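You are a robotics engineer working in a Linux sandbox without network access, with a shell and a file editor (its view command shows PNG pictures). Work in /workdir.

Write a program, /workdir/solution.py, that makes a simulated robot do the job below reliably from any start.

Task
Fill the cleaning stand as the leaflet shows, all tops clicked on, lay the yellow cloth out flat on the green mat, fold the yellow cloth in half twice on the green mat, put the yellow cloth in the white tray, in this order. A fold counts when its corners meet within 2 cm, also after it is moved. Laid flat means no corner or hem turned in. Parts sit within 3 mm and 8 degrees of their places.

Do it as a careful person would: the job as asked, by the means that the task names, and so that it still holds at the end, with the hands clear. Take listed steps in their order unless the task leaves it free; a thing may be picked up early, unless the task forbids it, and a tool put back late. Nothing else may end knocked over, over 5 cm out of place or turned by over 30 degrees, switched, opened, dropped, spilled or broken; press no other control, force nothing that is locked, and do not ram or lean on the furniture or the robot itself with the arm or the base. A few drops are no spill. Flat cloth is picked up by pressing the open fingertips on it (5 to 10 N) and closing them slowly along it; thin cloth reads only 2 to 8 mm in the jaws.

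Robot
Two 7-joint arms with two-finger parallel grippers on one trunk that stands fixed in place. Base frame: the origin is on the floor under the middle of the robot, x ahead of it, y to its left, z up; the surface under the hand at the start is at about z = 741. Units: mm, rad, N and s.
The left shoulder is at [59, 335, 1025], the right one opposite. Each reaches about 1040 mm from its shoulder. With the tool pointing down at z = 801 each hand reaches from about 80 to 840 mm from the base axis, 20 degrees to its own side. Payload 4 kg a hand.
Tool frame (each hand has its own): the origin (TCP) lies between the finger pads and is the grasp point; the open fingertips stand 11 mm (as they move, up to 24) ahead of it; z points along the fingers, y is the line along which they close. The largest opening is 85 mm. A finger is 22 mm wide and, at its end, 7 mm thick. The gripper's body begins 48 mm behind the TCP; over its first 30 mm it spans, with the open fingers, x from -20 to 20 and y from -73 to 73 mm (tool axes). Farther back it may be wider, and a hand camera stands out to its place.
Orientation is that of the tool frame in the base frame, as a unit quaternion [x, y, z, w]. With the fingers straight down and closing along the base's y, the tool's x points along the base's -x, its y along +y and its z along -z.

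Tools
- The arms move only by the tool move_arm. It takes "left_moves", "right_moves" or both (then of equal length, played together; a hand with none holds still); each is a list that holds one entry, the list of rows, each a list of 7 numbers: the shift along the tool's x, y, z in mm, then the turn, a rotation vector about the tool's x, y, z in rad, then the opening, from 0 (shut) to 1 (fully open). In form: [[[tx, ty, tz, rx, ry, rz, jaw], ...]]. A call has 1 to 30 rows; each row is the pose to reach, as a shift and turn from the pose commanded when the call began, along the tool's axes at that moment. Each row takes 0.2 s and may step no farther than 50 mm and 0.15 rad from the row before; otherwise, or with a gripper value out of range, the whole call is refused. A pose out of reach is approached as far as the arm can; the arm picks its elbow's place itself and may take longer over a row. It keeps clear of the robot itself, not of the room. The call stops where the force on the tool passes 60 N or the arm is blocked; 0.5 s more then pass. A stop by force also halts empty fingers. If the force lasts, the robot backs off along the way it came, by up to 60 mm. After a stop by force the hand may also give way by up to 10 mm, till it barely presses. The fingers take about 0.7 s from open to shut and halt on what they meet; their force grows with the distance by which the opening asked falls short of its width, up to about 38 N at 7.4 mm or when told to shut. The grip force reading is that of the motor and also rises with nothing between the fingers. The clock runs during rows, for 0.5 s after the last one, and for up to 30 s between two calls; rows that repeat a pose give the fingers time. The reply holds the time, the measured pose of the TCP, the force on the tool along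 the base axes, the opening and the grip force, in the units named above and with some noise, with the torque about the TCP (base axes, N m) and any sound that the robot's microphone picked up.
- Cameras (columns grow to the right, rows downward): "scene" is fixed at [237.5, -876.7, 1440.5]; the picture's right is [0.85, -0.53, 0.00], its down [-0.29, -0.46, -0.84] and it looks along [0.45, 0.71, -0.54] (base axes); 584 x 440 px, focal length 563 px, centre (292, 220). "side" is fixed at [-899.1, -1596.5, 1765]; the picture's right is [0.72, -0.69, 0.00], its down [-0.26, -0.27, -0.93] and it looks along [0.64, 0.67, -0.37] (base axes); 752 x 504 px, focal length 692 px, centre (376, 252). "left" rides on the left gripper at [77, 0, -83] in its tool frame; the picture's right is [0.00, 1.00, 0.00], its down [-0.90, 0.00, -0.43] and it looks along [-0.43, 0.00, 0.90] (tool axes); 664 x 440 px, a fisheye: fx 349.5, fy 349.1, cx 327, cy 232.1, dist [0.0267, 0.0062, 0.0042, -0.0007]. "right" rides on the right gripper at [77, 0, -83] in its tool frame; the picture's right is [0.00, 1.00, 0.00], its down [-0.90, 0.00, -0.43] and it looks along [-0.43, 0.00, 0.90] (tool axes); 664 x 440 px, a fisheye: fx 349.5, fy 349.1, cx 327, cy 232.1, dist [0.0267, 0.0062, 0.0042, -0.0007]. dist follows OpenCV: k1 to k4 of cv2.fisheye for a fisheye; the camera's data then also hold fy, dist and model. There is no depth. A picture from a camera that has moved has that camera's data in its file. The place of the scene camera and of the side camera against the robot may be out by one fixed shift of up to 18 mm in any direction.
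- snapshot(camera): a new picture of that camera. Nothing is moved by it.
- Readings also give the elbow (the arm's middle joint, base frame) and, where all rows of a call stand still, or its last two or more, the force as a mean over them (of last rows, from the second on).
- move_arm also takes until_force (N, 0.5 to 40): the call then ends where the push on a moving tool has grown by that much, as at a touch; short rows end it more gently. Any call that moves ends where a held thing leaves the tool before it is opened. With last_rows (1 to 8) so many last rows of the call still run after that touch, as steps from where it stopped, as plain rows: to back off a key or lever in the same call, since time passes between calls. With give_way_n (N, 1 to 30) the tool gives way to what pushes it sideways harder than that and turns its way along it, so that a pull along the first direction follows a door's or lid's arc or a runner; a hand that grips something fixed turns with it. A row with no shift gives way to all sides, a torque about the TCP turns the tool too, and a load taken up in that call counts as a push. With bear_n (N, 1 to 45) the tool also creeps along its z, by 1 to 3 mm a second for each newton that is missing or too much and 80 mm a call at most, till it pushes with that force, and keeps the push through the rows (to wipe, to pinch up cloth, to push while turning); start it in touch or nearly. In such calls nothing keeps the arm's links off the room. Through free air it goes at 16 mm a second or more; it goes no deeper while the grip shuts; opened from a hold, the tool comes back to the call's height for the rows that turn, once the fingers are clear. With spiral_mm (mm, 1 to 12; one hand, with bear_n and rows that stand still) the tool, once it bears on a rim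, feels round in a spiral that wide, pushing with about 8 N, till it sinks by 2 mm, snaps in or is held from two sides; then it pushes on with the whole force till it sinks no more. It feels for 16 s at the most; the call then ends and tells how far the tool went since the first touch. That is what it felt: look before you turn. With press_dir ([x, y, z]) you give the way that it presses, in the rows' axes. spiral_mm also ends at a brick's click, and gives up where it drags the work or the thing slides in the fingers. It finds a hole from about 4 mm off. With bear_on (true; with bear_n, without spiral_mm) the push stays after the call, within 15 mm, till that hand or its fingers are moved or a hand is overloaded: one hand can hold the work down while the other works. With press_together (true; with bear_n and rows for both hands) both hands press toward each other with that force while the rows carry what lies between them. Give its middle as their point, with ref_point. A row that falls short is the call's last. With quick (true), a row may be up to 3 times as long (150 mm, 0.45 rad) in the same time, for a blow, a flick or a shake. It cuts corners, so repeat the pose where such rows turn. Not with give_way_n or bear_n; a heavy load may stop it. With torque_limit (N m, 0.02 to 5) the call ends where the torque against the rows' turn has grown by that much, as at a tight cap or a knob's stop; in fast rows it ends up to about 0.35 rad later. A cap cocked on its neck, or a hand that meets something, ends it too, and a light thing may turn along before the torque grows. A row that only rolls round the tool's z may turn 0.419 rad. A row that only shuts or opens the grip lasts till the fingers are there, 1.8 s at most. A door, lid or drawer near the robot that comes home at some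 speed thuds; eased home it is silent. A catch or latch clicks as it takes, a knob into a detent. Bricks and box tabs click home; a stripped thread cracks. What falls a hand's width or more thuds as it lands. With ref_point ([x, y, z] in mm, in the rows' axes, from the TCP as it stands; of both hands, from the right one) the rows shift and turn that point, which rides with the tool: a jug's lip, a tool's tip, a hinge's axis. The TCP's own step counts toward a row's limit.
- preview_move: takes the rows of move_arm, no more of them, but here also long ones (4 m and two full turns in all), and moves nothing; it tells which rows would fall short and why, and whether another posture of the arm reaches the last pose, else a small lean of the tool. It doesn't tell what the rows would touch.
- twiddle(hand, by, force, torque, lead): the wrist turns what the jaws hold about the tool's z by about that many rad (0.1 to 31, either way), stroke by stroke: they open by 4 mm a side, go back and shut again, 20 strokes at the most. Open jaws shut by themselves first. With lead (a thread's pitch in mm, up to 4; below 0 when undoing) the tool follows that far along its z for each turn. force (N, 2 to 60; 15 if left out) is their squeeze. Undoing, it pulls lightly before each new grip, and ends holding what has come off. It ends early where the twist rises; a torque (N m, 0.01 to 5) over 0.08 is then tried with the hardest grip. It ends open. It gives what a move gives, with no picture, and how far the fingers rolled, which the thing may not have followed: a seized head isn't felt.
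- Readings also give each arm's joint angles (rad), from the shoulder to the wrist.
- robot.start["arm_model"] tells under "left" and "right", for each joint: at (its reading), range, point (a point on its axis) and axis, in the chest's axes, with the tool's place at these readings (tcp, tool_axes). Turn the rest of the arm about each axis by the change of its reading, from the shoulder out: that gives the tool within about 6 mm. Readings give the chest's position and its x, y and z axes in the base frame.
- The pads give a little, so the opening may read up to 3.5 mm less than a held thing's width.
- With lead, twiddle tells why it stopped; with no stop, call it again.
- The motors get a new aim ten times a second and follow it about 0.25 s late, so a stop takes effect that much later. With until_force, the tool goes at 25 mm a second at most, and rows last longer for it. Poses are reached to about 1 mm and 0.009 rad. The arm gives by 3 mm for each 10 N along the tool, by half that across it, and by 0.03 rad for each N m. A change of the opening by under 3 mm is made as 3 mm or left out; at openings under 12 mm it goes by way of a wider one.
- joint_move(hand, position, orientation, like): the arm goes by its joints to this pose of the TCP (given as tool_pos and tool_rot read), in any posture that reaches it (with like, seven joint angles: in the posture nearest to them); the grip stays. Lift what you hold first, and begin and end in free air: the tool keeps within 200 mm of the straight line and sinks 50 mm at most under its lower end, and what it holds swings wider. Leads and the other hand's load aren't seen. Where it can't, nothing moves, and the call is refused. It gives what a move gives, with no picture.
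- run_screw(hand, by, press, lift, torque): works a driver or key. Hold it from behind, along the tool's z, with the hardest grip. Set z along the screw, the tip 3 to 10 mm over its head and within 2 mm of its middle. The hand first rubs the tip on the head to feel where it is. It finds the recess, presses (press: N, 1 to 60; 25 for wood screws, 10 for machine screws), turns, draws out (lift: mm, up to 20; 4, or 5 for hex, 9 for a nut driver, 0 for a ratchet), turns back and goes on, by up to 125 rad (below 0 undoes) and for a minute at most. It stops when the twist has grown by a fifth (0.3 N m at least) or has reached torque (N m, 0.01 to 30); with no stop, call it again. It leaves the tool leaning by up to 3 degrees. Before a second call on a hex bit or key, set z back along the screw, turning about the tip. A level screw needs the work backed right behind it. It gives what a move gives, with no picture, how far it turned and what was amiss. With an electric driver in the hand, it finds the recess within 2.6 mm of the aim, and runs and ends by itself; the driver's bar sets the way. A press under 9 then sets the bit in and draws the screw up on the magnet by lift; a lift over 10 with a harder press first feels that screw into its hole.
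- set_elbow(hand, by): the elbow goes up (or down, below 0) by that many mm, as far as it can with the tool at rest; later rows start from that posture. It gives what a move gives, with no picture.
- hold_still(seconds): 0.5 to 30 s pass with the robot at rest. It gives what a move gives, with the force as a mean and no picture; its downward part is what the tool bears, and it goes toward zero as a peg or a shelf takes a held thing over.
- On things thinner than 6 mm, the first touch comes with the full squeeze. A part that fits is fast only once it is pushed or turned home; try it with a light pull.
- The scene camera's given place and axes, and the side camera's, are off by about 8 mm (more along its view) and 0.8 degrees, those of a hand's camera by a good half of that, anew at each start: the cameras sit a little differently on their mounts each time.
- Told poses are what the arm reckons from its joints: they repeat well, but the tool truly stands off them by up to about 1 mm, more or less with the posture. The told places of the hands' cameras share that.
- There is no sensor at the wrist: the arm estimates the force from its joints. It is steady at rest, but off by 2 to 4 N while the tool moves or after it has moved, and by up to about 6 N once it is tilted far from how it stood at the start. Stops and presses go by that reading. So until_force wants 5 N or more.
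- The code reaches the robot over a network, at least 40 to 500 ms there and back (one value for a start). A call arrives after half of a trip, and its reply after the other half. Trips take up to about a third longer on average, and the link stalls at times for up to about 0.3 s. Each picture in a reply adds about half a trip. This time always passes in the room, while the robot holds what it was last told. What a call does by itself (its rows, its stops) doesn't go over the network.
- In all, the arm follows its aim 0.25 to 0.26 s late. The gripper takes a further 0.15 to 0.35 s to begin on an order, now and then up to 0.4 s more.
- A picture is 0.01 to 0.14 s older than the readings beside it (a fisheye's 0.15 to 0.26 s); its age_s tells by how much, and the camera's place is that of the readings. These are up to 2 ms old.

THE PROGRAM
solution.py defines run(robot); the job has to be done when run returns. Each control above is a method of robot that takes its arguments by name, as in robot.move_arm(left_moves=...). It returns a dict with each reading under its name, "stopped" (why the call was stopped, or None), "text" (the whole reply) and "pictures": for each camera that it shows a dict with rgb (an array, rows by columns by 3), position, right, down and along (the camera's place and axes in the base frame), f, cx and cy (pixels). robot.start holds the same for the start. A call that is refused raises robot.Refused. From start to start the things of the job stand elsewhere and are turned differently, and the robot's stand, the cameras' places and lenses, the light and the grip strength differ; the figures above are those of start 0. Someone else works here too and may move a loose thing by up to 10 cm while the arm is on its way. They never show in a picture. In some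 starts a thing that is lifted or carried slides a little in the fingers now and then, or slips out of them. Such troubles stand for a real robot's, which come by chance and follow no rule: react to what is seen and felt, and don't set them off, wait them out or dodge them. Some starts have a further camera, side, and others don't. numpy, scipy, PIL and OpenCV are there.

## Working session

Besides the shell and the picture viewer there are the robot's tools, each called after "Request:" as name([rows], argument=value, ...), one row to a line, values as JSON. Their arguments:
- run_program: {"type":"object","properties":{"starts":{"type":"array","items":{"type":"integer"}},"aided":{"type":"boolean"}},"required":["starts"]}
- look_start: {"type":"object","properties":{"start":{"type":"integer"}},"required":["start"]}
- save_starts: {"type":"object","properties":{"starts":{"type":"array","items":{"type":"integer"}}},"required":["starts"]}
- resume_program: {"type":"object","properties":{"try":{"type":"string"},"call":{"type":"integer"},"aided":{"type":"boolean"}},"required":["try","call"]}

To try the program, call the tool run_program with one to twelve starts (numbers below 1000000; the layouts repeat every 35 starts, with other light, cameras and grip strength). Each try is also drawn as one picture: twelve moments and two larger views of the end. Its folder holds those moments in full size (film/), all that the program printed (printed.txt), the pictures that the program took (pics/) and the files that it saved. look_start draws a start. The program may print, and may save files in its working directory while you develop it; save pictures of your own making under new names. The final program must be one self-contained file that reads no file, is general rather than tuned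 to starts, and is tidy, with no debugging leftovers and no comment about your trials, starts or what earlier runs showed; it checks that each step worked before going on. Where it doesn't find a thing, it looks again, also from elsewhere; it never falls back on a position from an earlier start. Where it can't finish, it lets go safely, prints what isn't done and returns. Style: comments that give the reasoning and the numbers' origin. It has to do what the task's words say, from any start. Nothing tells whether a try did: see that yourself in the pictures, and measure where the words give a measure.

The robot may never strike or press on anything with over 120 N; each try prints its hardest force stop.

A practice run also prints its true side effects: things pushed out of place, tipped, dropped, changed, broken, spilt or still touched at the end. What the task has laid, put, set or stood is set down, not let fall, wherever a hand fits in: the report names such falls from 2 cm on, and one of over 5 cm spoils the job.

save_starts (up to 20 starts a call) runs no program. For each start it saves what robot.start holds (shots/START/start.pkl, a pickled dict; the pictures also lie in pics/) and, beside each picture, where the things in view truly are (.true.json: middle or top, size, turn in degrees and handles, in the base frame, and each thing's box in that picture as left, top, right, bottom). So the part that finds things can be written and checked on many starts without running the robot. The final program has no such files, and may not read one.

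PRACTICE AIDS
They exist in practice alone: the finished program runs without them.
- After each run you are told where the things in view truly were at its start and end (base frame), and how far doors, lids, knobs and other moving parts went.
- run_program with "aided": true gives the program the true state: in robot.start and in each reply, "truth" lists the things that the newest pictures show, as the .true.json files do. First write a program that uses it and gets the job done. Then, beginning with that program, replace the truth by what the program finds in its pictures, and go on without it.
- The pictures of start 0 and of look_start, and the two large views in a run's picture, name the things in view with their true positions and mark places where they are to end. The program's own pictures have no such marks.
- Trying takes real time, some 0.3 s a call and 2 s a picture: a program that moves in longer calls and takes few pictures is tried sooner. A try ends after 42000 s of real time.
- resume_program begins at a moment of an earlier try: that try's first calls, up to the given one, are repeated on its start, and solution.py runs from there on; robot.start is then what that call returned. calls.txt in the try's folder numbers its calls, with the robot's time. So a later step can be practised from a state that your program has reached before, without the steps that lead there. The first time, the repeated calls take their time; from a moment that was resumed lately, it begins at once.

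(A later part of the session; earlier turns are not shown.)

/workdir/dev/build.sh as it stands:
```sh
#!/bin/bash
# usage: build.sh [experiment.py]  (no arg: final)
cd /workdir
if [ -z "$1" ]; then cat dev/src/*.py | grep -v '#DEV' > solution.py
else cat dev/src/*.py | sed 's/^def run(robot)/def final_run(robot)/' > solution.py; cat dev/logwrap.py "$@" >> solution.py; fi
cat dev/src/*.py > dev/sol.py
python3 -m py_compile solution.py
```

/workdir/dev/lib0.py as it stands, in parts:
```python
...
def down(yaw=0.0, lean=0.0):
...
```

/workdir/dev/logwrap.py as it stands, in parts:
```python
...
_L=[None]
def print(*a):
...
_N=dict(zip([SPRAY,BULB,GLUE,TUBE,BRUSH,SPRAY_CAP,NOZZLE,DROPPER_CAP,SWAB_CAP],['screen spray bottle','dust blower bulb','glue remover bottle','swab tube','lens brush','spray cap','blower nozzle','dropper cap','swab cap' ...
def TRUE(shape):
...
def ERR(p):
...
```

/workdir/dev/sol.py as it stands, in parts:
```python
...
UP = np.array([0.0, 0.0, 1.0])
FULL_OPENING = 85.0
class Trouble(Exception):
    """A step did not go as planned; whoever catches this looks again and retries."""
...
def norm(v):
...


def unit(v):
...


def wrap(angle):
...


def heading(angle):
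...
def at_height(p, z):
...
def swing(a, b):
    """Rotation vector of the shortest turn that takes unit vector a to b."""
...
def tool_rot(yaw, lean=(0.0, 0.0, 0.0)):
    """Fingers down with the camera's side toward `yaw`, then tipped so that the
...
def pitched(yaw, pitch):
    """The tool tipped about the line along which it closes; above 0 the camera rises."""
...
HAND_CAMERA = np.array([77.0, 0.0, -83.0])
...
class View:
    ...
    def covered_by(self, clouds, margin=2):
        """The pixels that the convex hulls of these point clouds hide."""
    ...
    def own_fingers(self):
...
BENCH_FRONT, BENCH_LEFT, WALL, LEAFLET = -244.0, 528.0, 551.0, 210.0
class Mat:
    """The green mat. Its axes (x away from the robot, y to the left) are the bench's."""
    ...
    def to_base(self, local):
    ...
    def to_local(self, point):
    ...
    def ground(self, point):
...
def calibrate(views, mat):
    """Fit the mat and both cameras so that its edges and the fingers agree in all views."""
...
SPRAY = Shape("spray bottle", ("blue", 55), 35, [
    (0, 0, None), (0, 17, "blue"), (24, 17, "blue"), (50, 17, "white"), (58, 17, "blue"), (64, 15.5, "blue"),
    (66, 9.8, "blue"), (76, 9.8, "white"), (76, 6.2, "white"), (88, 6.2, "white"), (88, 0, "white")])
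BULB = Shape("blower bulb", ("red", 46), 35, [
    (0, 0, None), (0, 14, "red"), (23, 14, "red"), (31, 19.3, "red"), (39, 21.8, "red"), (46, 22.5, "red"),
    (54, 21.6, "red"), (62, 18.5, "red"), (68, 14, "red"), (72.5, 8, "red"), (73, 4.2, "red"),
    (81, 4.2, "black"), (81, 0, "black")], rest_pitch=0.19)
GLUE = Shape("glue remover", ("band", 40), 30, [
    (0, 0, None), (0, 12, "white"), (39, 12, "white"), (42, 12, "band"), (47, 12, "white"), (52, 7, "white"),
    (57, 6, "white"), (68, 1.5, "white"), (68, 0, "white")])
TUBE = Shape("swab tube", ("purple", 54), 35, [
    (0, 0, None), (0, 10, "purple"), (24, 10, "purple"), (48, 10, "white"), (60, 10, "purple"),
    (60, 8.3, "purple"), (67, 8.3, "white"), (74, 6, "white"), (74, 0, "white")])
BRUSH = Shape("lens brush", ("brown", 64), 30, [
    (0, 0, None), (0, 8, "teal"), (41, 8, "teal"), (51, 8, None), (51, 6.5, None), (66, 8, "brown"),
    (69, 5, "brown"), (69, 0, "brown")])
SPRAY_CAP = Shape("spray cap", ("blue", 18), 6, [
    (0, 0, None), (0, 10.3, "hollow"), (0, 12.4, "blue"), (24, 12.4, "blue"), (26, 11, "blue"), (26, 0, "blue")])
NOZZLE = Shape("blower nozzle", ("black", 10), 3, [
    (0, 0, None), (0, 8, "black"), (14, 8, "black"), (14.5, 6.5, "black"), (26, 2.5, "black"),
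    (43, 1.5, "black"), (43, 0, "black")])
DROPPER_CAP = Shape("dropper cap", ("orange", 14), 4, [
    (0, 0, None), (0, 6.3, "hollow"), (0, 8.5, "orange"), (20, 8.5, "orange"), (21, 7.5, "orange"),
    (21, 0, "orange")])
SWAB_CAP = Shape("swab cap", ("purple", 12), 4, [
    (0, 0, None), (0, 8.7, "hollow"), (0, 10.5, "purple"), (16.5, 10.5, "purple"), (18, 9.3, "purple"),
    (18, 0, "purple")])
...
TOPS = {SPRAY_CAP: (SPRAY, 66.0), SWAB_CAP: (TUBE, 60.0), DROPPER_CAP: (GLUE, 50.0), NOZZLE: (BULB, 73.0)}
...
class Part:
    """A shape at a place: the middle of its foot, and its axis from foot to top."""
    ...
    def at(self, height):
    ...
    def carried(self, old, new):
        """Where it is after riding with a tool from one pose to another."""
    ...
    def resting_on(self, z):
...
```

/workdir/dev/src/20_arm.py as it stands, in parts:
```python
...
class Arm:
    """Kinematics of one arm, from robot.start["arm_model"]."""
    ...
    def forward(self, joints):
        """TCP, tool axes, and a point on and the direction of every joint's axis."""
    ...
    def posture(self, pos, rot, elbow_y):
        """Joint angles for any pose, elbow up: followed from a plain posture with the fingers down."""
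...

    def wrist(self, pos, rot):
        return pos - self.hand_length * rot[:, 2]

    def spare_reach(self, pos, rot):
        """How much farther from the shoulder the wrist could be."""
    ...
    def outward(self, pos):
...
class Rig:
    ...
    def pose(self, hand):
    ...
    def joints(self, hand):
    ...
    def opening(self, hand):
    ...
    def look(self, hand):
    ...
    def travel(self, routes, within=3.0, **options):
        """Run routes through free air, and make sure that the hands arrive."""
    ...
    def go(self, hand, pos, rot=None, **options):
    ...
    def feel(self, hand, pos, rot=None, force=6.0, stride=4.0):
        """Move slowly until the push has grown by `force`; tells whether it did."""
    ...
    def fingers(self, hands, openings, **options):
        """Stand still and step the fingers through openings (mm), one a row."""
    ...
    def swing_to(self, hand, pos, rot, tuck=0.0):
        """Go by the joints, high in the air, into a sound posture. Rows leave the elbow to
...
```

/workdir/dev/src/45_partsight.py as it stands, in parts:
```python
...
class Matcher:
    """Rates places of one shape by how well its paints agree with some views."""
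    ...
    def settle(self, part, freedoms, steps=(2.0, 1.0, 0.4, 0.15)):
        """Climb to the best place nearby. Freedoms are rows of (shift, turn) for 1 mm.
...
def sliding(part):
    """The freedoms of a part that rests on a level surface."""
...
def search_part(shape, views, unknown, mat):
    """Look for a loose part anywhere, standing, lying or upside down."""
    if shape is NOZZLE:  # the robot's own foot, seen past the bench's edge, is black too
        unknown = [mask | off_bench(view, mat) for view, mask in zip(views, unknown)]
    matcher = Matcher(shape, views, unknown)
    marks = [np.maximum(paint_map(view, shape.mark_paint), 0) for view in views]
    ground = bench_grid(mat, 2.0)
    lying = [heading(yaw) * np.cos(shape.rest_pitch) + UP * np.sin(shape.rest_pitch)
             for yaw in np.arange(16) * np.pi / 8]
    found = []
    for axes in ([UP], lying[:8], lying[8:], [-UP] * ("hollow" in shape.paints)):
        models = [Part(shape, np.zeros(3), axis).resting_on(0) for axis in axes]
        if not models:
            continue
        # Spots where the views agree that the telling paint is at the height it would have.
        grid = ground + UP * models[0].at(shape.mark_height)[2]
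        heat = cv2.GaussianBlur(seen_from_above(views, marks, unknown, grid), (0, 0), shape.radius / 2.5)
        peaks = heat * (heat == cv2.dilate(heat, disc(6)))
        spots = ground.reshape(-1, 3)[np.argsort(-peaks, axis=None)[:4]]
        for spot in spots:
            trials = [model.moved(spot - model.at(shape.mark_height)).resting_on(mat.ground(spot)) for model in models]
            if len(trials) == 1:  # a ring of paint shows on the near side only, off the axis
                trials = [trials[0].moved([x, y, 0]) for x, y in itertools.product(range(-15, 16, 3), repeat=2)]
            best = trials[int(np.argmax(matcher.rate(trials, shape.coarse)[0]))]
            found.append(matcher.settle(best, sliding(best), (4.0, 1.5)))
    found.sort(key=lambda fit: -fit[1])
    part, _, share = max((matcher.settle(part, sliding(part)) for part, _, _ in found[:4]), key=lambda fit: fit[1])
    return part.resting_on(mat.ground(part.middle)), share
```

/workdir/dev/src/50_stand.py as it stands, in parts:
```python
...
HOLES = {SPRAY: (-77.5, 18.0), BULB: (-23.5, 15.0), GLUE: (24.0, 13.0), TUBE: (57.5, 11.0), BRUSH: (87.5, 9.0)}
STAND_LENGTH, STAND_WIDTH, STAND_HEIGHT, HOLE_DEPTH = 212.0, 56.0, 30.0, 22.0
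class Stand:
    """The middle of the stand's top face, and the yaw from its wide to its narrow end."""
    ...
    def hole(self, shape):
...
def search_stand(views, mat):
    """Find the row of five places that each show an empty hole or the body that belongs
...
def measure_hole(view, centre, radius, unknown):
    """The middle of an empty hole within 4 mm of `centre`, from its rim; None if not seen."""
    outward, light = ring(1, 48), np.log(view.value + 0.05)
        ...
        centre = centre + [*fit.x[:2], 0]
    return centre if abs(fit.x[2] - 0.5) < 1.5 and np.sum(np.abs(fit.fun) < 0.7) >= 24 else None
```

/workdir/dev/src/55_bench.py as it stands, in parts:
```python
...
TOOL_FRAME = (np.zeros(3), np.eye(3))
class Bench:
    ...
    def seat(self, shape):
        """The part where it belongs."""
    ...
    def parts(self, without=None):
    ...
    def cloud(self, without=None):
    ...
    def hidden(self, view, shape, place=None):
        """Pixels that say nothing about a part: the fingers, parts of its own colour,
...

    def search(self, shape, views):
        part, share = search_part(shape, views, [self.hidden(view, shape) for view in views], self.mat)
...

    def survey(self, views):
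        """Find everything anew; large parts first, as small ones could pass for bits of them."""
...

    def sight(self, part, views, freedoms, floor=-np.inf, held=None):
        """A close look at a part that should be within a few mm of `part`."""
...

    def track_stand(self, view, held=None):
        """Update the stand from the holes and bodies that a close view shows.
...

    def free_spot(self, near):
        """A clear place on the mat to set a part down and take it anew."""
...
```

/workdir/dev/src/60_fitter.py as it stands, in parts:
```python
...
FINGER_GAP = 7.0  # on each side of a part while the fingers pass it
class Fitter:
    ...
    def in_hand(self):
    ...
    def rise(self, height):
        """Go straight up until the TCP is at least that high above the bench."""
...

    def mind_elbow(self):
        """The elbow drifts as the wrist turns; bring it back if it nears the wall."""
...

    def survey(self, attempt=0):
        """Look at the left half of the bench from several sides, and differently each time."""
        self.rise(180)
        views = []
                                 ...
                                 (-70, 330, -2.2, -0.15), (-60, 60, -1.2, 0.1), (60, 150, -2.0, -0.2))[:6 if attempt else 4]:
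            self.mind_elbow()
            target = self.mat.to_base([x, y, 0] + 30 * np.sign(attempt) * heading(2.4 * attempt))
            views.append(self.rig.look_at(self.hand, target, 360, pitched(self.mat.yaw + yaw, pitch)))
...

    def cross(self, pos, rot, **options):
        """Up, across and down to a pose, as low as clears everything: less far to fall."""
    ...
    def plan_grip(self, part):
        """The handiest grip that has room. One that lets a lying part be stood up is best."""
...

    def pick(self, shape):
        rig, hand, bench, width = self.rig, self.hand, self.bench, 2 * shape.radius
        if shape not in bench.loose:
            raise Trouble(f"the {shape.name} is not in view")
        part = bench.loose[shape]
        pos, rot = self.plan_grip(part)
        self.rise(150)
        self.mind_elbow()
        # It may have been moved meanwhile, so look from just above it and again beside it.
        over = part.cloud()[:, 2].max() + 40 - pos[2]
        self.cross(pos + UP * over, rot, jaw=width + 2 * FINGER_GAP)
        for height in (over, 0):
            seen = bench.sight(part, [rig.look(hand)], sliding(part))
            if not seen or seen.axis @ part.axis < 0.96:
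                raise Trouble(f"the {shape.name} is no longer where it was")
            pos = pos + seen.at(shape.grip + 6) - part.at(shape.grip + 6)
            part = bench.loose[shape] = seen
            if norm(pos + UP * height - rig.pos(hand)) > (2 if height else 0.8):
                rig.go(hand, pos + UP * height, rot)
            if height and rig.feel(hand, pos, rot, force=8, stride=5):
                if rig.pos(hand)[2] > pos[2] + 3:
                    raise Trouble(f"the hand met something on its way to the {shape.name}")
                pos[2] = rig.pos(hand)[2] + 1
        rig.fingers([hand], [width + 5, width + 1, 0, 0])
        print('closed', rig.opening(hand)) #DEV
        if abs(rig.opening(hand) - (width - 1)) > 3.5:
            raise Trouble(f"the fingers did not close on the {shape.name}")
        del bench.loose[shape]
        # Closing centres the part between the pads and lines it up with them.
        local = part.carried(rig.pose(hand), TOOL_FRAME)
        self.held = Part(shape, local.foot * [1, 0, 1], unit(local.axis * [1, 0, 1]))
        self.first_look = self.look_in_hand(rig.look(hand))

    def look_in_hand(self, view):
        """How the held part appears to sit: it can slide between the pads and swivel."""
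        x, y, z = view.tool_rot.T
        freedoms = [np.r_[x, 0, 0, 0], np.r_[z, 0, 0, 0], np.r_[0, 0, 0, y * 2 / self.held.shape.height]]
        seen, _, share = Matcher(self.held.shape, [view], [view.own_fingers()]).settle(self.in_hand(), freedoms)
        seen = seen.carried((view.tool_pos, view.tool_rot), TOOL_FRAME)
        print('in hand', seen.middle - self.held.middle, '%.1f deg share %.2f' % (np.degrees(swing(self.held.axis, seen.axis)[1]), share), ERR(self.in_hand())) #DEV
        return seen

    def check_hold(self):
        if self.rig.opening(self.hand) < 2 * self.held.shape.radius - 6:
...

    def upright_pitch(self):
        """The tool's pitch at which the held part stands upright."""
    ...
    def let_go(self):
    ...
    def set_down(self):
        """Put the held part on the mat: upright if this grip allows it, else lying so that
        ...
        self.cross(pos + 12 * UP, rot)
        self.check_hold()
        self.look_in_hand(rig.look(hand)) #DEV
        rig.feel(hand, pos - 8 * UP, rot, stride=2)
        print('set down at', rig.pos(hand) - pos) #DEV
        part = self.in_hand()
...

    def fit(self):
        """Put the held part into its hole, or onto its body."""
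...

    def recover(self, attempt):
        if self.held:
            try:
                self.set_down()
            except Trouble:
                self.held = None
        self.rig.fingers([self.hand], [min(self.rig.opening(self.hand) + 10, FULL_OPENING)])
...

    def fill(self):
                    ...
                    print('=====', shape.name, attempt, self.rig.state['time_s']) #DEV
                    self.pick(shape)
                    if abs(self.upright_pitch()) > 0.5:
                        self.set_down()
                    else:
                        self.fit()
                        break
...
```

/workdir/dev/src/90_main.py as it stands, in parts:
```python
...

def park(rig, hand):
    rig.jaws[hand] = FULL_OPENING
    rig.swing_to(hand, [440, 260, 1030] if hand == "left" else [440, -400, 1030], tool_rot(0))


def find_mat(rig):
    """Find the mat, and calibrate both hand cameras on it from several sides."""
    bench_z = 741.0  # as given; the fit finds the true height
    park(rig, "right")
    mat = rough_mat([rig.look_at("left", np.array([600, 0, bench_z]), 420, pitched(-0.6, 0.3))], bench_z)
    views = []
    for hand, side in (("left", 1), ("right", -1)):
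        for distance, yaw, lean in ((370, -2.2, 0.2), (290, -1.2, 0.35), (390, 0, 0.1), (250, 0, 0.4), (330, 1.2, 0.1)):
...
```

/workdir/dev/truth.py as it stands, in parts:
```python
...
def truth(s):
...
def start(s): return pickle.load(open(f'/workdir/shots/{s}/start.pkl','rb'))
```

```bash
cd /workdir && python3 - <<'E'
s=open('dev/src/45_partsight.py').read()
s=s.replace('''    part, _, share = max((matcher''','''    part, weight, share = max((matcher''').replace('''    return part.resting_on(mat.ground(part.middle)), share
''','''    print('search', shape.name, 'share %.2f' % share, ERR(part)) #DEV
    return (part.resting_on(mat.ground(part.middle)), weight) if share > 0.4 else (None, 0.0)
''').replace('''standing, lying or upside down."""''','''standing, lying or upside down. Returns it, or None,
    and the weight of the match."""''')
open('dev/src/45_partsight.py','w').write(s)

s=open('dev/src/20_arm.py').read()
s=s.replace('''    def wrist(self''','''    def give(self, joints, force):
        """How far a force on the TCP bends the arm. These joint stiffnesses (N mm per rad)
        match the stated 3 mm for 10 N, and show that it bends outward as well as up."""
        tcp, _, points, axes = self.forward(joints)
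        levers = np.cross(axes, tcp - points)
        return levers.T @ (levers @ force / np.repeat([1.8e6, 5e5], [4, 3]))

    def wrist(self''')
open('dev/src/20_arm.py','w').write(s)

s=open('dev/src/50_stand.py').read()
s=s.replace("    return centre if abs","    print('hole', radius, 'dr %.2f' % fit.x[2], np.sum(np.abs(fit.fun) < 0.7)) #DEV\n    return centre if abs")
open('dev/src/50_stand.py','w').write(s)

s=open('dev/src/55_bench.py').read()
a=s.index('    def search(self'); b=s.index('    def sight(')
s=s[:a]+'''    def search(self, shapes, views):
        """Look for these loose parts in turn; returns the weight of all the matches."""
        for shape in shapes:
            self.loose.pop(shape, None)
        total = 0.0
        for shape in shapes:
            part, weight = search_part(shape, views, [self.hidden(view, shape) for view in views], self.mat)
            if part:
                self.loose[shape], total = part, total + weight
        return total

    def survey(self, views):
        self.stand, quality = search_stand(views, self.mat)
        print('stand', quality, ERR(self.stand)) #DEV
        if quality < 0.45:
            raise Trouble("the cleaning stand is not in view")
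        self.loose = {}
        # A body and its cap have one colour and could pass for each other, so both orders are tried.
        for group in ([BULB], [SPRAY, SPRAY_CAP], [TUBE, SWAB_CAP], [BRUSH], [DROPPER_CAP], [GLUE], [NOZZLE]):
            orders = itertools.permutations([shape for shape in group if shape not in self.fitted])
            readings = [(self.search(order, views), dict(self.loose)) for order in orders]
            self.loose = max(readings, key=lambda reading: reading[0])[1]
        print('SURVEY', [(s.name, ERR(p)) for s, p in self.loose.items() if BAD(p)], [s.name for s in BODIES + list(TOPS) if s not in self.loose and s not in self.fitted]) #DEV

'''+s[b:]
a=s.index('    def track_stand('); b=s.index('    def free_spot(')
s=s[:a]+'''    def align_stand(self, places):
        """Update the stand from where some of its holes, or the bodies in them, were seen."""
        def nudged(by):
            return Stand(self.stand.top + [by[0], by[1], 0], self.stand.yaw + by[2] / 100)

        def misfit(by):
            return np.concatenate([(nudged(by).hole(shape) - place)[:2] for shape, place in places.items()] + [0.1 * by])

        self.stand = nudged(least_squares(misfit, np.zeros(3), loss="soft_l1", f_scale=0.5).x)
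        print('align', misfit(np.zeros(3))[:-3], ERR(self.stand)) #DEV

    def find_hole(self, body, view, held):
        blocked = view.own_fingers() | view.covered_by([part.cloud() for part in self.parts() + [held]])
        places = {shape: centre for shape, (_, radius) in HOLES.items() if shape not in self.fitted
                  and (centre := measure_hole(view, self.stand.hole(shape), radius, blocked)) is not None}
        if body not in places:
            raise Trouble("the stand is no longer where it was")
        self.align_stand(places)
        return places[body]

    def find_body(self, body, views):
        """Where a fitted body stands: it has 1 mm of play in its hole."""
        seen = {shape: self.sight(self.seat(shape), views, np.eye(6)[:2], self.stand.top[2])
                for shape in BODIES if shape in self.fitted}
        if not seen[body]:
            raise Trouble(f"the {body.name} is no longer where it was")
        self.align_stand({shape: part.foot for shape, part in seen.items() if part})
        return seen[body].foot

'''+s[b:]
open('dev/src/55_bench.py','w').write(s)

s=open('dev/src/60_fitter.py').read()
a=s.index('    def mind_elbow('); b=s.index('    def survey(')
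s=s[:a]+s[b:]
s=s.replace("            self.mind_elbow()\n            target","            target")
a=s.index('    def pick('); b=s.index('    def check_hold(')
s=s[:a]+'''    def pick(self, shape):
        rig, hand, bench, width = self.rig, self.hand, self.bench, 2 * shape.radius
        if shape not in bench.loose:
            raise Trouble(f"the {shape.name} is not in view")
        pos, rot = self.plan_grip(bench.loose[shape])
        self.rise(210)
        rig.jaws[hand] = width + 2 * FINGER_GAP
        off_wall = self.mat.rot[:, 1] * min(WALL - 130 - self.mat.to_local(pos)[1], 0)
        rig.swing_to(hand, at_height(pos + off_wall, self.mat.z + 210), rot)
        # It may have been moved meanwhile, so look again from just above it.
        self.cross(at_height(pos, bench.loose[shape].cloud()[:, 2].max() + 50), rot)
        part = bench.sight(bench.loose[shape], [rig.look(hand)], sliding(bench.loose[shape]))
        if not part or part.axis @ bench.loose[shape].axis < 0.95:
            raise Trouble(f"the {shape.name} is no longer where it was")
        pos = pos + part.at(shape.grip + 6) - bench.loose[shape].at(shape.grip + 6)
        rig.go(hand, at_height(pos, rig.pos(hand)[2] - 15), rot)
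        if rig.feel(hand, pos, rot, force=8, stride=5):
            print('touched at', rig.pos(hand) - pos, rig.force(hand)) #DEV
            if rig.pos(hand)[2] > pos[2] + 3:
                raise Trouble(f"the hand met something on its way to the {shape.name}")
            rig.go(hand, rig.pos(hand) + UP, rot)
        rig.fingers([hand], [width + 5, width + 1, 0, 0])
        print('closed', rig.opening(hand)) #DEV
        if abs(rig.opening(hand) - (width - 1)) > 3.5:
            raise Trouble(f"the fingers did not close on the {shape.name}")
        del bench.loose[shape]
        # Closing centres the part between the pads and lines it up with them.
        local = part.carried(rig.pose(hand), TOOL_FRAME)
        self.held = Part(shape, local.foot * [1, 0, 1], unit(local.axis * [1, 0, 1]))
        self.first_look = self.look_in_hand(rig.look(hand))

    def look_in_hand(self, view):
        """How the held part appears to sit: it can slide between the pads and swivel."""
        x, y, z = view.tool_rot.T
        freedoms = [np.r_[x, 0, 0, 0], np.r_[z, 0, 0, 0], np.r_[0, 0, 0, y * 2 / self.held.shape.height]]
        seen, _, share = Matcher(self.held.shape, [view], [view.own_fingers() & (self.held.shape is NOZZLE)]).settle(self.in_hand(), freedoms)
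        seen = seen.carried((view.tool_pos, view.tool_rot), TOOL_FRAME)
        print('in hand', seen.middle - self.held.middle, '%.1f deg share %.2f' % (np.degrees(swing(self.held.axis, seen.axis)[1]), share), ERR(self.in_hand())) #DEV
        return seen

'''+s[b:]
a=s.index('    def fit('); b=s.index('    def recover(')
s=s[:a]+'''    def look_into_stand(self, body, sides=(-55, 55)):
        """Views of a body's place from both sides, past its neighbours."""
        stand, views = self.bench.stand, []
        self.rise(165)
        for side in sides:
            place = stand.hole(body) + side * np.cross(UP, heading(stand.yaw)) + 10 * heading(stand.yaw)
            self.rig.go(self.hand, at_height(place, self.mat.z + 165), tool_rot(stand.yaw), jaw=FULL_OPENING, within=20)
            views.append(self.rig.look(self.hand))
        return views

    def fit(self, place=None):
        """Put the held part into its hole, or onto its body."""
        rig, hand, bench, shape = self.rig, self.hand, self.bench, self.held.shape
        body = TOPS[shape][0] if shape in TOPS else shape
        entry = body.height - TOPS[shape][1] if shape in TOPS else HOLE_DEPTH
        # The fingers close across the stand, and the camera looks from its narrow end.
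        rot = pitched(bench.stand.yaw, self.upright_pitch())
        to_tcp = -rot @ self.held.foot
        beside = -45 * np.cross(UP, heading(bench.stand.yaw))
        self.cross(bench.seat(shape).foot + UP * (entry + 15) + to_tcp + beside, rot)
        self.check_hold()
        view = rig.look(hand)
        self.look_in_hand(view)
        if shape in TOPS:
            seen = bench.sight(bench.seat(body), [view], np.eye(6)[:2], bench.stand.top[2], self.in_hand())
            if not seen or norm((seen.foot - place)[:2]) > 6:
                raise Trouble(f"the {body.name} is no longer where it was")
        else:
            place = bench.find_hole(body, view, self.in_hand())
        home = at_height(place, bench.seat(shape).foot[2]) + to_tcp
        rig.travel({hand: [(home + UP * (entry + 15), rot)] * 2 + [(home + UP * (entry + 6), rot)]}, within=0.6)
        rig.look(hand); print('above', ERR(self.in_hand()), TRUE(shape), TRUE(body), place) #DEV
        rig.feel(hand, home - 6 * UP, rot, stride=3)
        print('touch', rig.pos(hand) - home, rig.state.get('heard')) #DEV
        if shape in TOPS:
            for force in (20, 30, 40):
                rig.feel(hand, rig.pos(hand) - 2 * UP - self.arm.give(rig.joints(hand), 1.3 * force * UP), rot, force=force, stride=1.5)
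                print('press', force, rig.pos(hand) - home, rig.force(hand), rig.state.get('heard'), (rig.state['stopped'] or '')[:30]) #DEV
                if rig.state.get('heard'): break
        self.let_go()
        bench.fitted.append(shape)
        self.rise(165)
        rig.look(hand); print('placed', TRUE(shape), TRUE(body)) #DEV

'''+s[b:]
s=s.replace('''                    self.pick(shape)
''','''                    place = None
                    if shape in TOPS and shape in self.bench.loose and self.bench.loose[shape].upright:
                        place = self.bench.find_body(TOPS[shape][0], self.look_into_stand(TOPS[shape][0]))
                    self.pick(shape)
''').replace('self.fit()','self.fit(place)')
s=s.replace('''            try:
                self.set_down()
''','''            try:
                self.check_hold()
                self.set_down()
''').replace('self.rise(180)','self.rise(210)')
open('dev/src/60_fitter.py','w').write(s)
s=open('dev/src/90_main.py').read()
s=s.replace('''        park(rig, hand)
    mat, rig.mounts = calibrate(views, mat)
    rig.wall_y = min(mat.to_base([x, WALL, 0])[1] for x in (-450, -150))
''','''        park(rig, hand)
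    mat, rig.mounts = calibrate(views, mat)
    rig.wall_y = min(mat.to_base([x, WALL, 0])[1] for x in (-450, -150))
    # The left hand does the fine work: close views of one edge pin its camera down at that range.
    edge = mat.to_base([-mat.half, 0, 0])
    for yaw in (2.0, 0.0, -2.0):
        rig.swing_to("left", edge + 170 * UP, tool_rot(rig.arms["left"].outward(edge) + yaw))
        rig.go("left", edge + 65 * UP)
        views.append(rig.look("left"))
        rig.go("left", edge + 170 * UP, within=10)
    mat, rig.mounts = calibrate(views, mat)
''')
open('dev/src/90_main.py','w').write(s)
E
cat >> dev/logwrap.py <<'E'
def BAD(p):
    t=_L[0].truth.get(_N[p.shape])
    if not t: return False
    ax=UP if t['tilt']<45 else heading(np.radians(t['yaw'])) if t['tilt']<135 else -UP
    return norm(p.middle-t['centre'])>4.5 or p.axis@ax<0.9
E
echo "sol.BAD=lambda p:False" >> dev/t_cal.py
dev/build.sh dev/e3.py && python3 dev/t_parts.py 6:24 && cat > /tmp/a.py <<'E'
import sys; sys.path.insert(0,'/workdir/dev')
from t_cal import *; from truth import start
for s in (24,9,33,13):
  T=truth(s); m=T['green mat']; mat=Mat(*m['top'],wrap(4*np.radians(m['yaw']))/4,400); st=start(s); print(s,mat.centre)
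  for hand,side in (('left',1),('right',-1))[:1+(s==24)]:
    arm=Arm(st,hand); P=[]
    for distance, yaw, lean in ((370, -2.2, 0.2), (290, -1.2, 0.35), (390, 0, 0.1), (250, 0, 0.4), (330, 1.2, 0.1)):
        t=mat.centre+[-40,50*side,0]; o=arm.outward(t); P.append((t,distance,tool_rot(o+side*yaw,lean*heading(o)),400))
    if hand=='left':
      for x, y, yaw, pitch in ((-70, 320, -0.3, 0.25), (-50, 290, -1.57, 0.1), (-50, 340, -1.4, -0.35),(-70, 330, -2.2, -0.15), (-60, 60, -1.2, 0.1), (60, 150, -2.0, -0.2)): P.append((mat.to_base([x,y,0]),360,pitched(mat.yaw+yaw,pitch),mat.centre[1]+530))
    for t,d,rot,w in P:
        pos=t-rot@(d*unit([-0.2,0,1])+HAND_CAMERA); sp=arm.spare_reach(pos,rot); pos+=unit(arm.wrist(pos,rot)-arm.shoulder)*min(sp-25,0); mid=(arm.shoulder[1]+arm.wrist(pos,rot)[1])/2
        q=arm.posture(pos,rot,np.clip(w-250,mid-110,mid-20)); f=arm.forward(q)
        if s==24 or q[5]<0.4 or sp<25 or abs(q[6])>2.8 or norm(f[0]-pos)>2: print(hand,q,'%.0f %.1f'%(sp,norm(f[0]-pos)),f[2][3].round())
E
python3 /tmp/a.py
```

```text
6:24 []
24 [624. -89. 738.]
left [ 0.91  0.58  0.55  1.25 -0.35  1.19  2.46] 130 0.0 [ 208.  150. 1375.]
left [ 0.98  0.55  0.62  1.7  -0.56  0.7   1.72] 234 0.0 [ 189.  150. 1383.]
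left [ 0.77  0.69  0.38  0.92 -0.25  1.46  0.15] 70 0.0 [ 257.  146. 1348.]
left [ 0.95  0.56  0.49  1.86 -0.66  0.45  0.6 ] 279 0.0 [ 197.  150. 1380.]
left [ 0.78  0.71  0.31  1.07 -0.21  1.29 -1.08] 94 0.0 [ 261.  141. 1342.]
left [ 0.98  0.38  1.18  1.82 -0.56  1.01  0.78] 267 0.0 [ 158.  202. 1414.]
left [ 0.56  0.69  0.9   1.2  -0.62  1.51  1.91] 119 0.0 [ 295.  192. 1345.]
left [0.53 0.81 0.23 0.86 0.15 1.64 1.11] 61 0.0 [ 327.  179. 1313.]
left [ 0.75  0.52  0.73  1.42 -0.22  1.24  2.23] 167 0.0 [ 221.  191. 1388.]
left [ 0.7   0.67  0.33  1.05 -0.28  1.38  0.87] 92 0.0 [ 265.  166. 1353.]
left [0.62 0.94 0.21 0.57 0.03 1.64 1.58] -13 0.0 [ 341.  138. 1272.]
right [ 0.39  0.35  0.08  1.55 -0.04  1.04  2.26] 203 0.0 [ 197. -279. 1419.]
right [ 0.27  0.34 -0.03  1.95 -0.03  0.51  1.28] 311 0.0 [ 196. -298. 1422.]
right [ 0.37  0.46  0.03  1.3  -0.02  1.29  0.03] 143 0.0 [ 237. -268. 1402.]
right [ 0.26  0.4  -0.11  2.11  0.15  0.24 -0.13] 359 0.0 [ 218. -294. 1413.]
right [ 0.37  0.5  -0.    1.42  0.    1.12 -1.21] 171 0.0 [ 252. -262. 1393.]
9 [620.   6. 742.]
33 [591.  12. 750.]
13 [608. -64. 745.]
left [0.6  0.92 0.23 0.56 0.02 1.67 1.59] 10 0.0 [ 340.  144. 1278.]
```

Request:
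run_program(starts=[0,9,33,15,27,19], aided=true)

```text
start 0: the program ran to its end; ended at 684 s after 352 calls; force stops 0; side effects: none; picture: runs/009_start0/film.png
truly, at the start (base frame, mm): screen spray bottle middle [447.0, 433.0, 783.0], turned -11.0 degrees; dust blower bulb middle [584.0, 410.0, 780.0], turned -148.0 degrees; glue remover bottle middle [454.0, 357.0, 773.0], turned -65.0 degrees; swab tube middle [455.0, 510.0, 776.0], turned -33.0 degrees; lens brush middle [438.0, 301.0, 774.0], turned -79.0 degrees; spray cap middle [518.0, 258.0, 752.0], turned 13.0 degrees; blower nozzle middle [590.0, 303.0, 747.0], turned -52.0 degrees; dropper cap middle [519.0, 337.0, 748.0], turned -89.0 degrees; swab cap middle [444.0, 252.0, 748.0], turned 75.0 degrees; yellow cloth middle [495.0, -374.0, 758.0], its own corners [[580.0, -338.0, 740.0], [553.0, -418.0, 740.0], [424.0, -395.0, 740.0], [416.0, -272.0, 740.0]], 29% lying open; green mat top [586.0, 11.0, 741.0], turned -93.0 degrees; tray top [771.0, -354.0, 743.0], turned -55.0 degrees; cleaning stand middle [675.0, 336.0, 754.0], turned -93.0 degrees
truly, at the end (base frame, mm): screen spray bottle middle [677.0, 411.0, 791.0], turned -12.0 degrees; dust blower bulb middle [674.0, 357.0, 788.0], turned -148.0 degrees; glue remover bottle middle [671.0, 309.0, 781.0], turned -60.0 degrees; swab tube middle [668.0, 275.0, 784.0], turned -34.0 degrees; lens brush middle [666.0, 246.0, 782.0], turned -79.0 degrees; spray cap middle [677.0, 411.0, 826.0], turned 9.0 degrees; blower nozzle middle [674.0, 357.0, 841.0], turned -126.0 degrees; dropper cap middle [600.0, 415.0, 748.0], turned -175.0 degrees; swab cap middle [668.0, 275.0, 816.0], turned 75.0 degrees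; yellow cloth middle [495.0, -374.0, 758.0], its own corners [[580.0, -338.0, 740.0], [553.0, -418.0, 740.0], [424.0, -395.0, 740.0], [416.0, -272.0, 740.0]], 29% lying open; green mat top [586.0, 11.0, 741.0], turned -93.0 degrees; tray top [771.0, -354.0, 743.0], turned -55.0 degrees; cleaning stand middle [672.0, 334.0, 754.0], turned -94.0 degrees; teal mailer left inner wall middle [487.0, -597.0, 741.0], turned to 0.0 degrees (shut 90.0, open 0.0); teal mailer left wall top middle [485.0, -634.0, 741.0], turned to 0.0 degrees (shut 90.0, open 0.0); teal mailer left outer wall middle [482.0, -672.0, 741.0], turned to 0.0 degrees (shut 90.0, open 0.0)
truly, parts that move: teal mailer left inner wall turns from 90 (shut) to 0 (open) degrees: 0 at the start, 0 to 0 on the way, 0 at the end; teal mailer left wall top turns from 90 (shut) to 0 (open) degrees: 0 at the start, 0 to 0 on the way, 0 at the end; teal mailer left outer wall turns from 90 (shut) to 0 (open) degrees: 0 at the start, 0 to 0 on the way, 0 at the end; teal mailer left front ear turns from 90 (shut) to 0 (open) degrees: -0 at the start, -0 to -0 on the way, -0 at the end
real 651 s; done ['spray bottle', 'blower bulb', 'glue remover', 'swab tube', 'lens brush', 'spray cap', 'swab cap', 'dropper cap', 'blower nozzle']

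start 9: the program ran to its end; ended at 872 s after 422 calls; force stops 1, the hardest at 60 N; side effects: none; picture: runs/009_start9/film.png
truly, at the start (base frame, mm): screen spray bottle middle [533.0, 370.0, 784.0], turned 117.0 degrees; dust blower bulb middle [562.0, 461.0, 780.0], turned 165.0 degrees; glue remover bottle middle [540.0, 229.0, 773.0], turned 165.0 degrees; swab tube middle [591.0, 222.0, 776.0], turned -89.0 degrees; lens brush middle [476.0, 279.0, 774.0], turned -113.0 degrees; spray cap middle [591.0, 352.0, 752.0], turned -99.0 degrees; blower nozzle middle [464.0, 436.0, 747.0], turned -171.0 degrees; dropper cap middle [566.0, 522.0, 748.0], turned -71.0 degrees; swab cap middle [548.0, 280.0, 748.0], turned -37.0 degrees; yellow cloth middle [530.0, -365.0, 758.0], its own corners [[615.0, -366.0, 747.0], [562.0, -432.0, 740.0], [451.0, -357.0, 740.0], [530.0, -256.0, 743.0]], 29% lying open; green mat top [620.0, 6.0, 742.0], turned -89.0 degrees; tray top [860.0, -318.0, 743.0], turned -85.0 degrees; cleaning stand middle [683.0, 337.0, 754.0], turned -89.0 degrees
truly, at the end (base frame, mm): screen spray bottle middle [678.0, 412.0, 791.0], turned 117.0 degrees; dust blower bulb middle [679.0, 358.0, 788.0], turned 164.0 degrees; glue remover bottle middle [680.0, 310.0, 781.0], turned 124.0 degrees; swab tube middle [679.0, 277.0, 784.0], turned -92.0 degrees; lens brush middle [680.0, 247.0, 782.0], turned -110.0 degrees; spray cap middle [678.0, 412.0, 827.0], turned -145.0 degrees; blower nozzle middle [464.0, 436.0, 747.0], turned -171.0 degrees; dropper cap middle [641.0, 266.0, 748.0], turned 174.0 degrees; swab cap middle [679.0, 277.0, 817.0], turned -38.0 degrees; yellow cloth middle [530.0, -365.0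, 758.0], its own corners [[615.0, -366.0, 747.0], [562.0, -432.0, 740.0], [451.0, -357.0, 740.0], [530.0, -256.0, 743.0]], 29% lying open; green mat top [620.0, 6.0, 742.0], turned -89.0 degrees; tray top [860.0, -318.0, 743.0], turned -85.0 degrees; cleaning stand middle [679.0, 335.0, 754.0], turned -90.0 degrees; teal mailer left inner wall middle [568.0, -607.0, 741.0], turned to 0.0 degrees (shut 90.0, open 0.0); teal mailer left wall top middle [569.0, -645.0, 741.0], turned to 0.0 degrees (shut 90.0, open 0.0); teal mailer left front ear middle [470.0, -693.0, 741.0], turned to -0.0 degrees (shut 90.0, open 0.0)
truly, parts that move: teal mailer left inner wall turns from 90 (shut) to 0 (open) degrees: 0 at the start, 0 to 0 on the way, 0 at the end; teal mailer left wall top turns from 90 (shut) to 0 (open) degrees: 0 at the start, 0 to 0 on the way, 0 at the end; teal mailer left front ear turns from 90 (shut) to 0 (open) degrees: -0 at the start, -0 to -0 on the way, -0 at the end; teal mailer left outer wall turns from 90 (shut) to 0 (open) degrees: 0 at the start, 0 to 0 on the way, 0 at the end
real 770 s; done ['spray bottle', 'blower bulb', 'glue remover', 'swab tube', 'lens brush', 'spray cap', 'swab cap', 'dropper cap']

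start 33: the program ran to its end; ended at 672 s after 287 calls; force stops 0; side effects: none; picture: runs/009_start33/film.png
truly, at the start (base frame, mm): screen spray bottle middle [467.0, 250.0, 792.0], turned 106.0 degrees; dust blower bulb middle [557.0, 433.0, 789.0], turned -5.0 degrees; glue remover bottle middle [591.0, 252.0, 782.0], turned -16.0 degrees; swab tube middle [411.0, 246.0, 758.0], turned 5.0 degrees; lens brush middle [375.0, 246.0, 783.0], turned -68.0 degrees; spray cap middle [342.0, 424.0, 761.0], turned -7.0 degrees; blower nozzle middle [483.0, 391.0, 756.0], turned -107.0 degrees; dropper cap middle [394.0, 306.0, 757.0], turned 123.0 degrees; swab cap middle [546.0, 319.0, 757.0], turned 100.0 degrees; yellow cloth middle [488.0, -317.0, 765.0], its own corners [[574.0, -292.0, 749.0], [544.0, -372.0, 749.0], [419.0, -341.0, 749.0], [420.0, -204.0, 749.0]], 32% lying open; green mat top [591.0, 12.0, 750.0], turned -87.0 degrees; tray top [843.0, -313.0, 752.0], turned -92.0 degrees; cleaning stand middle [642.0, 345.0, 763.0], turned -87.0 degrees
truly, at the end (base frame, mm): screen spray bottle middle [636.0, 420.0, 800.0], turned 105.0 degrees; dust blower bulb middle [640.0, 366.0, 797.0], turned -50.0 degrees; glue remover bottle middle [642.0, 319.0, 790.0], turned -108.0 degrees; swab tube middle [411.0, 246.0, 758.0], turned 5.0 degrees; lens brush middle [646.0, 255.0, 791.0], turned -68.0 degrees; spray cap middle [636.0, 420.0, 835.0], turned -7.0 degrees; blower nozzle middle [483.0, 391.0, 756.0], turned -107.0 degrees; dropper cap middle [394.0, 306.0, 757.0], turned 123.0 degrees; swab cap middle [546.0, 319.0, 757.0], turned 100.0 degrees; yellow cloth middle [488.0, -317.0, 765.0], its own corners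 [[574.0, -292.0, 749.0], [544.0, -372.0, 749.0], [419.0, -341.0, 749.0], [420.0, -204.0, 749.0]], 32% lying open; green mat top [591.0, 12.0, 750.0], turned -87.0 degrees; tray top [843.0, -313.0, 752.0], turned -92.0 degrees; cleaning stand middle [642.0, 343.0, 763.0], turned -87.0 degrees; leaflet middle [904.0, 177.0, 881.0], turned -86.0 degrees; teal mailer left inner wall middle [563.0, -603.0, 750.0], turned to 0.0 degrees (shut 90.0, open 0.0); teal mailer left wall top middle [565.0, -640.0, 750.0], turned to 0.0 degrees (shut 90.0, open 0.0)
truly, parts that move: teal mailer left inner wall turns from 90 (shut) to 0 (open) degrees: 0 at the start, 0 to 0 on the way, 0 at the end; teal mailer left wall top turns from 90 (shut) to 0 (open) degrees: 0 at the start, 0 to 0 on the way, 0 at the end; teal mailer left front ear turns from 90 (shut) to 0 (open) degrees: -0 at the start, -0 to -0 on the way, -0 at the end; teal mailer left outer wall turns from 90 (shut) to 0 (open) degrees: 0 at the start, 0 to 0 on the way, 0 at the end
('done',[s.name for s in bench.fitted])
                                                                              ~~~~~~^^
  File "solution.py", line 1260, in fill
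    place = self.bench.find_body(TOPS[shape][0], self.look_into_stand(TOPS[shape][0]))
  File "solution.py", line 1011, in find_body
    if not seen[body]:
           ~~~~^^^^^^
KeyError: <<run_path>.Shape object at 0x7fd78c4169e0>

real 692 s; Traceback (most recent call last):
  File "solution.py", line 1335, in run
    try: main(L)
         ~~~~^^^
  File "solution.py", line 1355, in main
    rig=Rig(robot); mat=find_mat(rig); bench=Bench

start 15: the program ran to its end; ended at 825 s after 480 calls; force stops 0; side effects: none; picture: runs/009_start15/film.png
truly, at the start (base frame, mm): screen spray bottle middle [523.0, 427.0, 792.0], turned 167.0 degrees; dust blower bulb middle [557.0, 327.0, 789.0], turned -108.0 degrees; glue remover bottle middle [678.0, 445.0, 782.0], turned 159.0 degrees; swab tube middle [544.0, 237.0, 785.0], turned 142.0 degrees; lens brush middle [439.0, 274.0, 783.0], turned -115.0 degrees; spray cap middle [494.0, 200.0, 761.0], turned 122.0 degrees; blower nozzle middle [470.0, 352.0, 756.0], turned 177.0 degrees; dropper cap middle [458.0, 458.0, 757.0], turned -164.0 degrees; swab cap middle [383.0, 407.0, 757.0], turned -48.0 degrees; yellow cloth middle [460.0, -363.0, 766.0], its own corners [[546.0, -339.0, 749.0], [506.0, -418.0, 749.0], [392.0, -364.0, 749.0], [414.0, -238.0, 749.0]], 31% lying open; green mat top [590.0, -25.0, 750.0], turned -90.0 degrees; tray top [758.0, -361.0, 752.0], turned -84.0 degrees; cleaning stand middle [662.0, 304.0, 763.0], turned -90.0 degrees; white tray middle [758.0, -361.0, 761.0], turned -84.0 degrees
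truly, at the end (base frame, mm): screen spray bottle middle [661.0, 380.0, 800.0], turned 167.0 degrees; dust blower bulb middle [661.0, 327.0, 797.0], turned -108.0 degrees; glue remover bottle middle [660.0, 279.0, 790.0], turned 158.0 degrees; swab tube middle [660.0, 245.0, 793.0], turned 141.0 degrees; lens brush middle [660.0, 215.0, 791.0], turned -116.0 degrees; spray cap middle [661.0, 380.0, 835.0], turned 122.0 degrees; blower nozzle middle [470.0, 352.0, 756.0], turned 177.0 degrees; dropper cap middle [458.0, 454.0, 757.0], turned -93.0 degrees; swab cap middle [660.0, 245.0, 825.0], turned -47.0 degrees; yellow cloth middle [460.0, -363.0, 766.0], its own corners [[546.0, -339.0, 749.0], [506.0, -418.0, 749.0], [392.0, -364.0, 749.0], [414.0, -238.0, 749.0]], 31% lying open; green mat top [590.0, -25.0, 750.0], turned -90.0 degrees; tray top [758.0, -361.0, 752.0], turned -84.0 degrees; cleaning stand middle [661.0, 303.0, 763.0], turned -91.0 degrees; teal mailer left inner wall middle [522.0, -637.0, 750.0], turned to 0.0 degrees (shut 90.0, open 0.0); teal mailer left wall top middle [522.0, -674.0, 750.0], turned to 0.0 degrees (shut 90.0, open 0.0); white tray middle [758.0, -361.0, 761.0], turned -84.0 degrees
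truly, parts that move: teal mailer left inner wall turns from 90 (shut) to 0 (open) degrees: 0 at the start, 0 to 0 on the way, 0 at the end; teal mailer left wall top turns from 90 (shut) to 0 (open) degrees: 0 at the start, 0 to 0 on the way, 0 at the end; teal mailer left front ear turns from 90 (shut) to 0 (open) degrees: -0 at the start, -0 to -0 on the way, -0 at the end
real 773 s; done ['spray bottle', 'blower bulb', 'glue remover', 'swab tube', 'lens brush', 'spray cap', 'swab cap']

start 27: the program ran to its end; ended at 987 s after 503 calls; force stops 0; side effects: none; picture: runs/009_start27/film.png
truly, at the start (base frame, mm): screen spray bottle middle [545.0, 510.0, 774.0], turned 120.0 degrees; dust blower bulb middle [614.0, 278.0, 771.0], turned 90.0 degrees; glue remover bottle middle [459.0, 281.0, 764.0], turned 53.0 degrees; swab tube middle [430.0, 418.0, 767.0], turned 6.0 degrees; lens brush middle [581.0, 343.0, 765.0], turned -90.0 degrees; spray cap middle [527.0, 310.0, 743.0], turned 107.0 degrees; blower nozzle middle [530.0, 367.0, 738.0], turned 91.0 degrees; dropper cap middle [481.0, 418.0, 739.0], turned 18.0 degrees; swab cap middle [552.0, 250.0, 739.0], turned 144.0 degrees; yellow cloth middle [538.0, -331.0, 748.0], its own corners [[619.0, -307.0, 731.0], [587.0, -388.0, 732.0], [445.0, -349.0, 731.0], [489.0, -244.0, 731.0]], 26% lying open; green mat top [643.0, -2.0, 732.0], turned -89.0 degrees; tray top [773.0, -364.0, 734.0], turned -101.0 degrees; cleaning stand middle [711.0, 329.0, 745.0], turned -89.0 degrees; white tray middle [773.0, -364.0, 743.0], turned -101.0 degrees
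truly, at the end (base frame, mm): screen spray bottle middle [700.0, 404.0, 782.0], turned 121.0 degrees; dust blower bulb middle [701.0, 350.0, 779.0], turned 85.0 degrees; glue remover bottle middle [703.0, 302.0, 772.0], turned 58.0 degrees; swab tube middle [702.0, 268.0, 775.0], turned 7.0 degrees; lens brush middle [703.0, 238.0, 773.0], turned -89.0 degrees; spray cap middle [700.0, 404.0, 817.0], turned 107.0 degrees; blower nozzle middle [701.0, 350.0, 832.0], turned -102.0 degrees; dropper cap middle [679.0, 324.0, 768.0], turned 11.0 degrees; swab cap middle [702.0, 268.0, 807.0], turned 145.0 degrees; yellow cloth middle [538.0, -331.0, 748.0], its own corners [[619.0, -307.0, 731.0], [587.0, -388.0, 732.0], [445.0, -349.0, 731.0], [489.0, -244.0, 731.0]], 26% lying open; green mat top [643.0, -2.0, 732.0], turned -89.0 degrees; tray top [773.0, -364.0, 734.0], turned -101.0 degrees; cleaning stand middle [701.0, 327.0, 745.0], turned -89.0 degrees; teal mailer left inner wall middle [585.0, -614.0, 732.0], turned to 0.0 degrees (shut 90.0, open 0.0); teal mailer left wall top middle [585.0, -651.0, 732.0], turned to 0.0 degrees (shut 90.0, open 0.0); teal mailer left front ear middle [486.0, -698.0, 732.0], turned to -0.0 degrees (shut 90.0, open 0.0)
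truly, parts that move: teal mailer left inner wall turns from 90 (shut) to 0 (open) degrees: 0 at the start, 0 to 0 on the way, 0 at the end; teal mailer left wall top turns from 90 (shut) to 0 (open) degrees: 0 at the start, 0 to 0 on the way, 0 at the end; teal mailer left front ear turns from 90 (shut) to 0 (open) degrees: -0 at the start, -0 to -0 on the way, -0 at the end; teal mailer left outer wall turns from 90 (shut) to 0 (open) degrees: 0 at the start, 0 to 0 on the way, 0 at the end
real 887 s; done ['spray bottle', 'blower bulb', 'glue remover', 'swab tube', 'lens brush', 'spray cap', 'swab cap', 'dropper cap', 'blower nozzle']

start 19: the program ran to its end; ended at 779 s after 391 calls; force stops 0; side effects: none; picture: runs/009_start19/film.png
truly, at the start (base frame, mm): screen spray bottle middle [534.0, 416.0, 785.0], turned -32.0 degrees; dust blower bulb middle [532.0, 343.0, 781.0], turned -67.0 degrees; glue remover bottle middle [477.0, 477.0, 775.0], turned 1.0 degrees; swab tube middle [465.0, 337.0, 778.0], turned 81.0 degrees; lens brush middle [485.0, 215.0, 775.0], turned -93.0 degrees; spray cap middle [614.0, 258.0, 754.0], turned -59.0 degrees; blower nozzle middle [602.0, 450.0, 749.0], turned 36.0 degrees; dropper cap middle [711.0, 79.0, 751.0], turned 73.0 degrees; swab cap middle [427.0, 232.0, 750.0], turned -10.0 degrees; yellow cloth middle [509.0, -369.0, 759.0], its own corners [[585.0, -380.0, 742.0], [532.0, -438.0, 743.0], [439.0, -348.0, 742.0], [545.0, -270.0, 742.0]], 23% lying open; green mat top [602.0, -22.0, 743.0], turned -95.0 degrees; tray top [827.0, -375.0, 745.0], turned -62.0 degrees; cleaning stand middle [700.0, 301.0, 756.0], turned -95.0 degrees
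truly, at the end (base frame, mm): screen spray bottle middle [705.0, 377.0, 793.0], turned -33.0 degrees; dust blower bulb middle [702.0, 324.0, 789.0], turned -42.0 degrees; glue remover bottle middle [696.0, 276.0, 783.0], turned 1.0 degrees; swab tube middle [694.0, 242.0, 786.0], turned 82.0 degrees; lens brush middle [691.0, 212.0, 783.0], turned -88.0 degrees; spray cap middle [705.0, 377.0, 828.0], turned -115.0 degrees; blower nozzle middle [702.0, 324.0, 844.0], turned -126.0 degrees; dropper cap middle [696.0, 276.0, 811.0], turned 53.0 degrees; swab cap middle [694.0, 242.0, 818.0], turned -28.0 degrees; yellow cloth middle [509.0, -369.0, 759.0], its own corners [[585.0, -380.0, 742.0], [532.0, -438.0, 743.0], [439.0, -348.0, 742.0], [545.0, -270.0, 742.0]], 23% lying open; green mat top [602.0, -22.0, 743.0], turned -95.0 degrees; tray top [827.0, -375.0, 745.0], turned -62.0 degrees; cleaning stand middle [699.0, 300.0, 756.0], turned -95.0 degrees; teal mailer left inner wall middle [486.0, -626.0, 742.0], turned to 0.0 degrees (shut 90.0, open 0.0); teal mailer left wall top middle [483.0, -663.0, 742.0], turned to 0.0 degrees (shut 90.0, open 0.0); teal mailer left outer wall middle [480.0, -701.0, 742.0], turned to 0.0 degrees (shut 90.0, open 0.0)
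truly, parts that move: teal mailer left inner wall turns from 90 (shut) to 0 (open) degrees: 0 at the start, 0 to 0 on the way, 0 at the end; teal mailer left wall top turns from 90 (shut) to 0 (open) degrees: 0 at the start, 0 to 0 on the way, 0 at the end; teal mailer left outer wall turns from 90 (shut) to 0 (open) degrees: 0 at the start, 0 to 0 on the way, 0 at the end; teal mailer left front ear turns from 90 (shut) to 0 (open) degrees: -0 at the start, -0 to -0 on the way, -0 at the end
real 697 s; done ['spray bottle', 'blower bulb', 'glue remover', 'swab tube', 'lens brush', 'spray cap', 'swab cap', 'dropper cap', 'blower nozzle']
```

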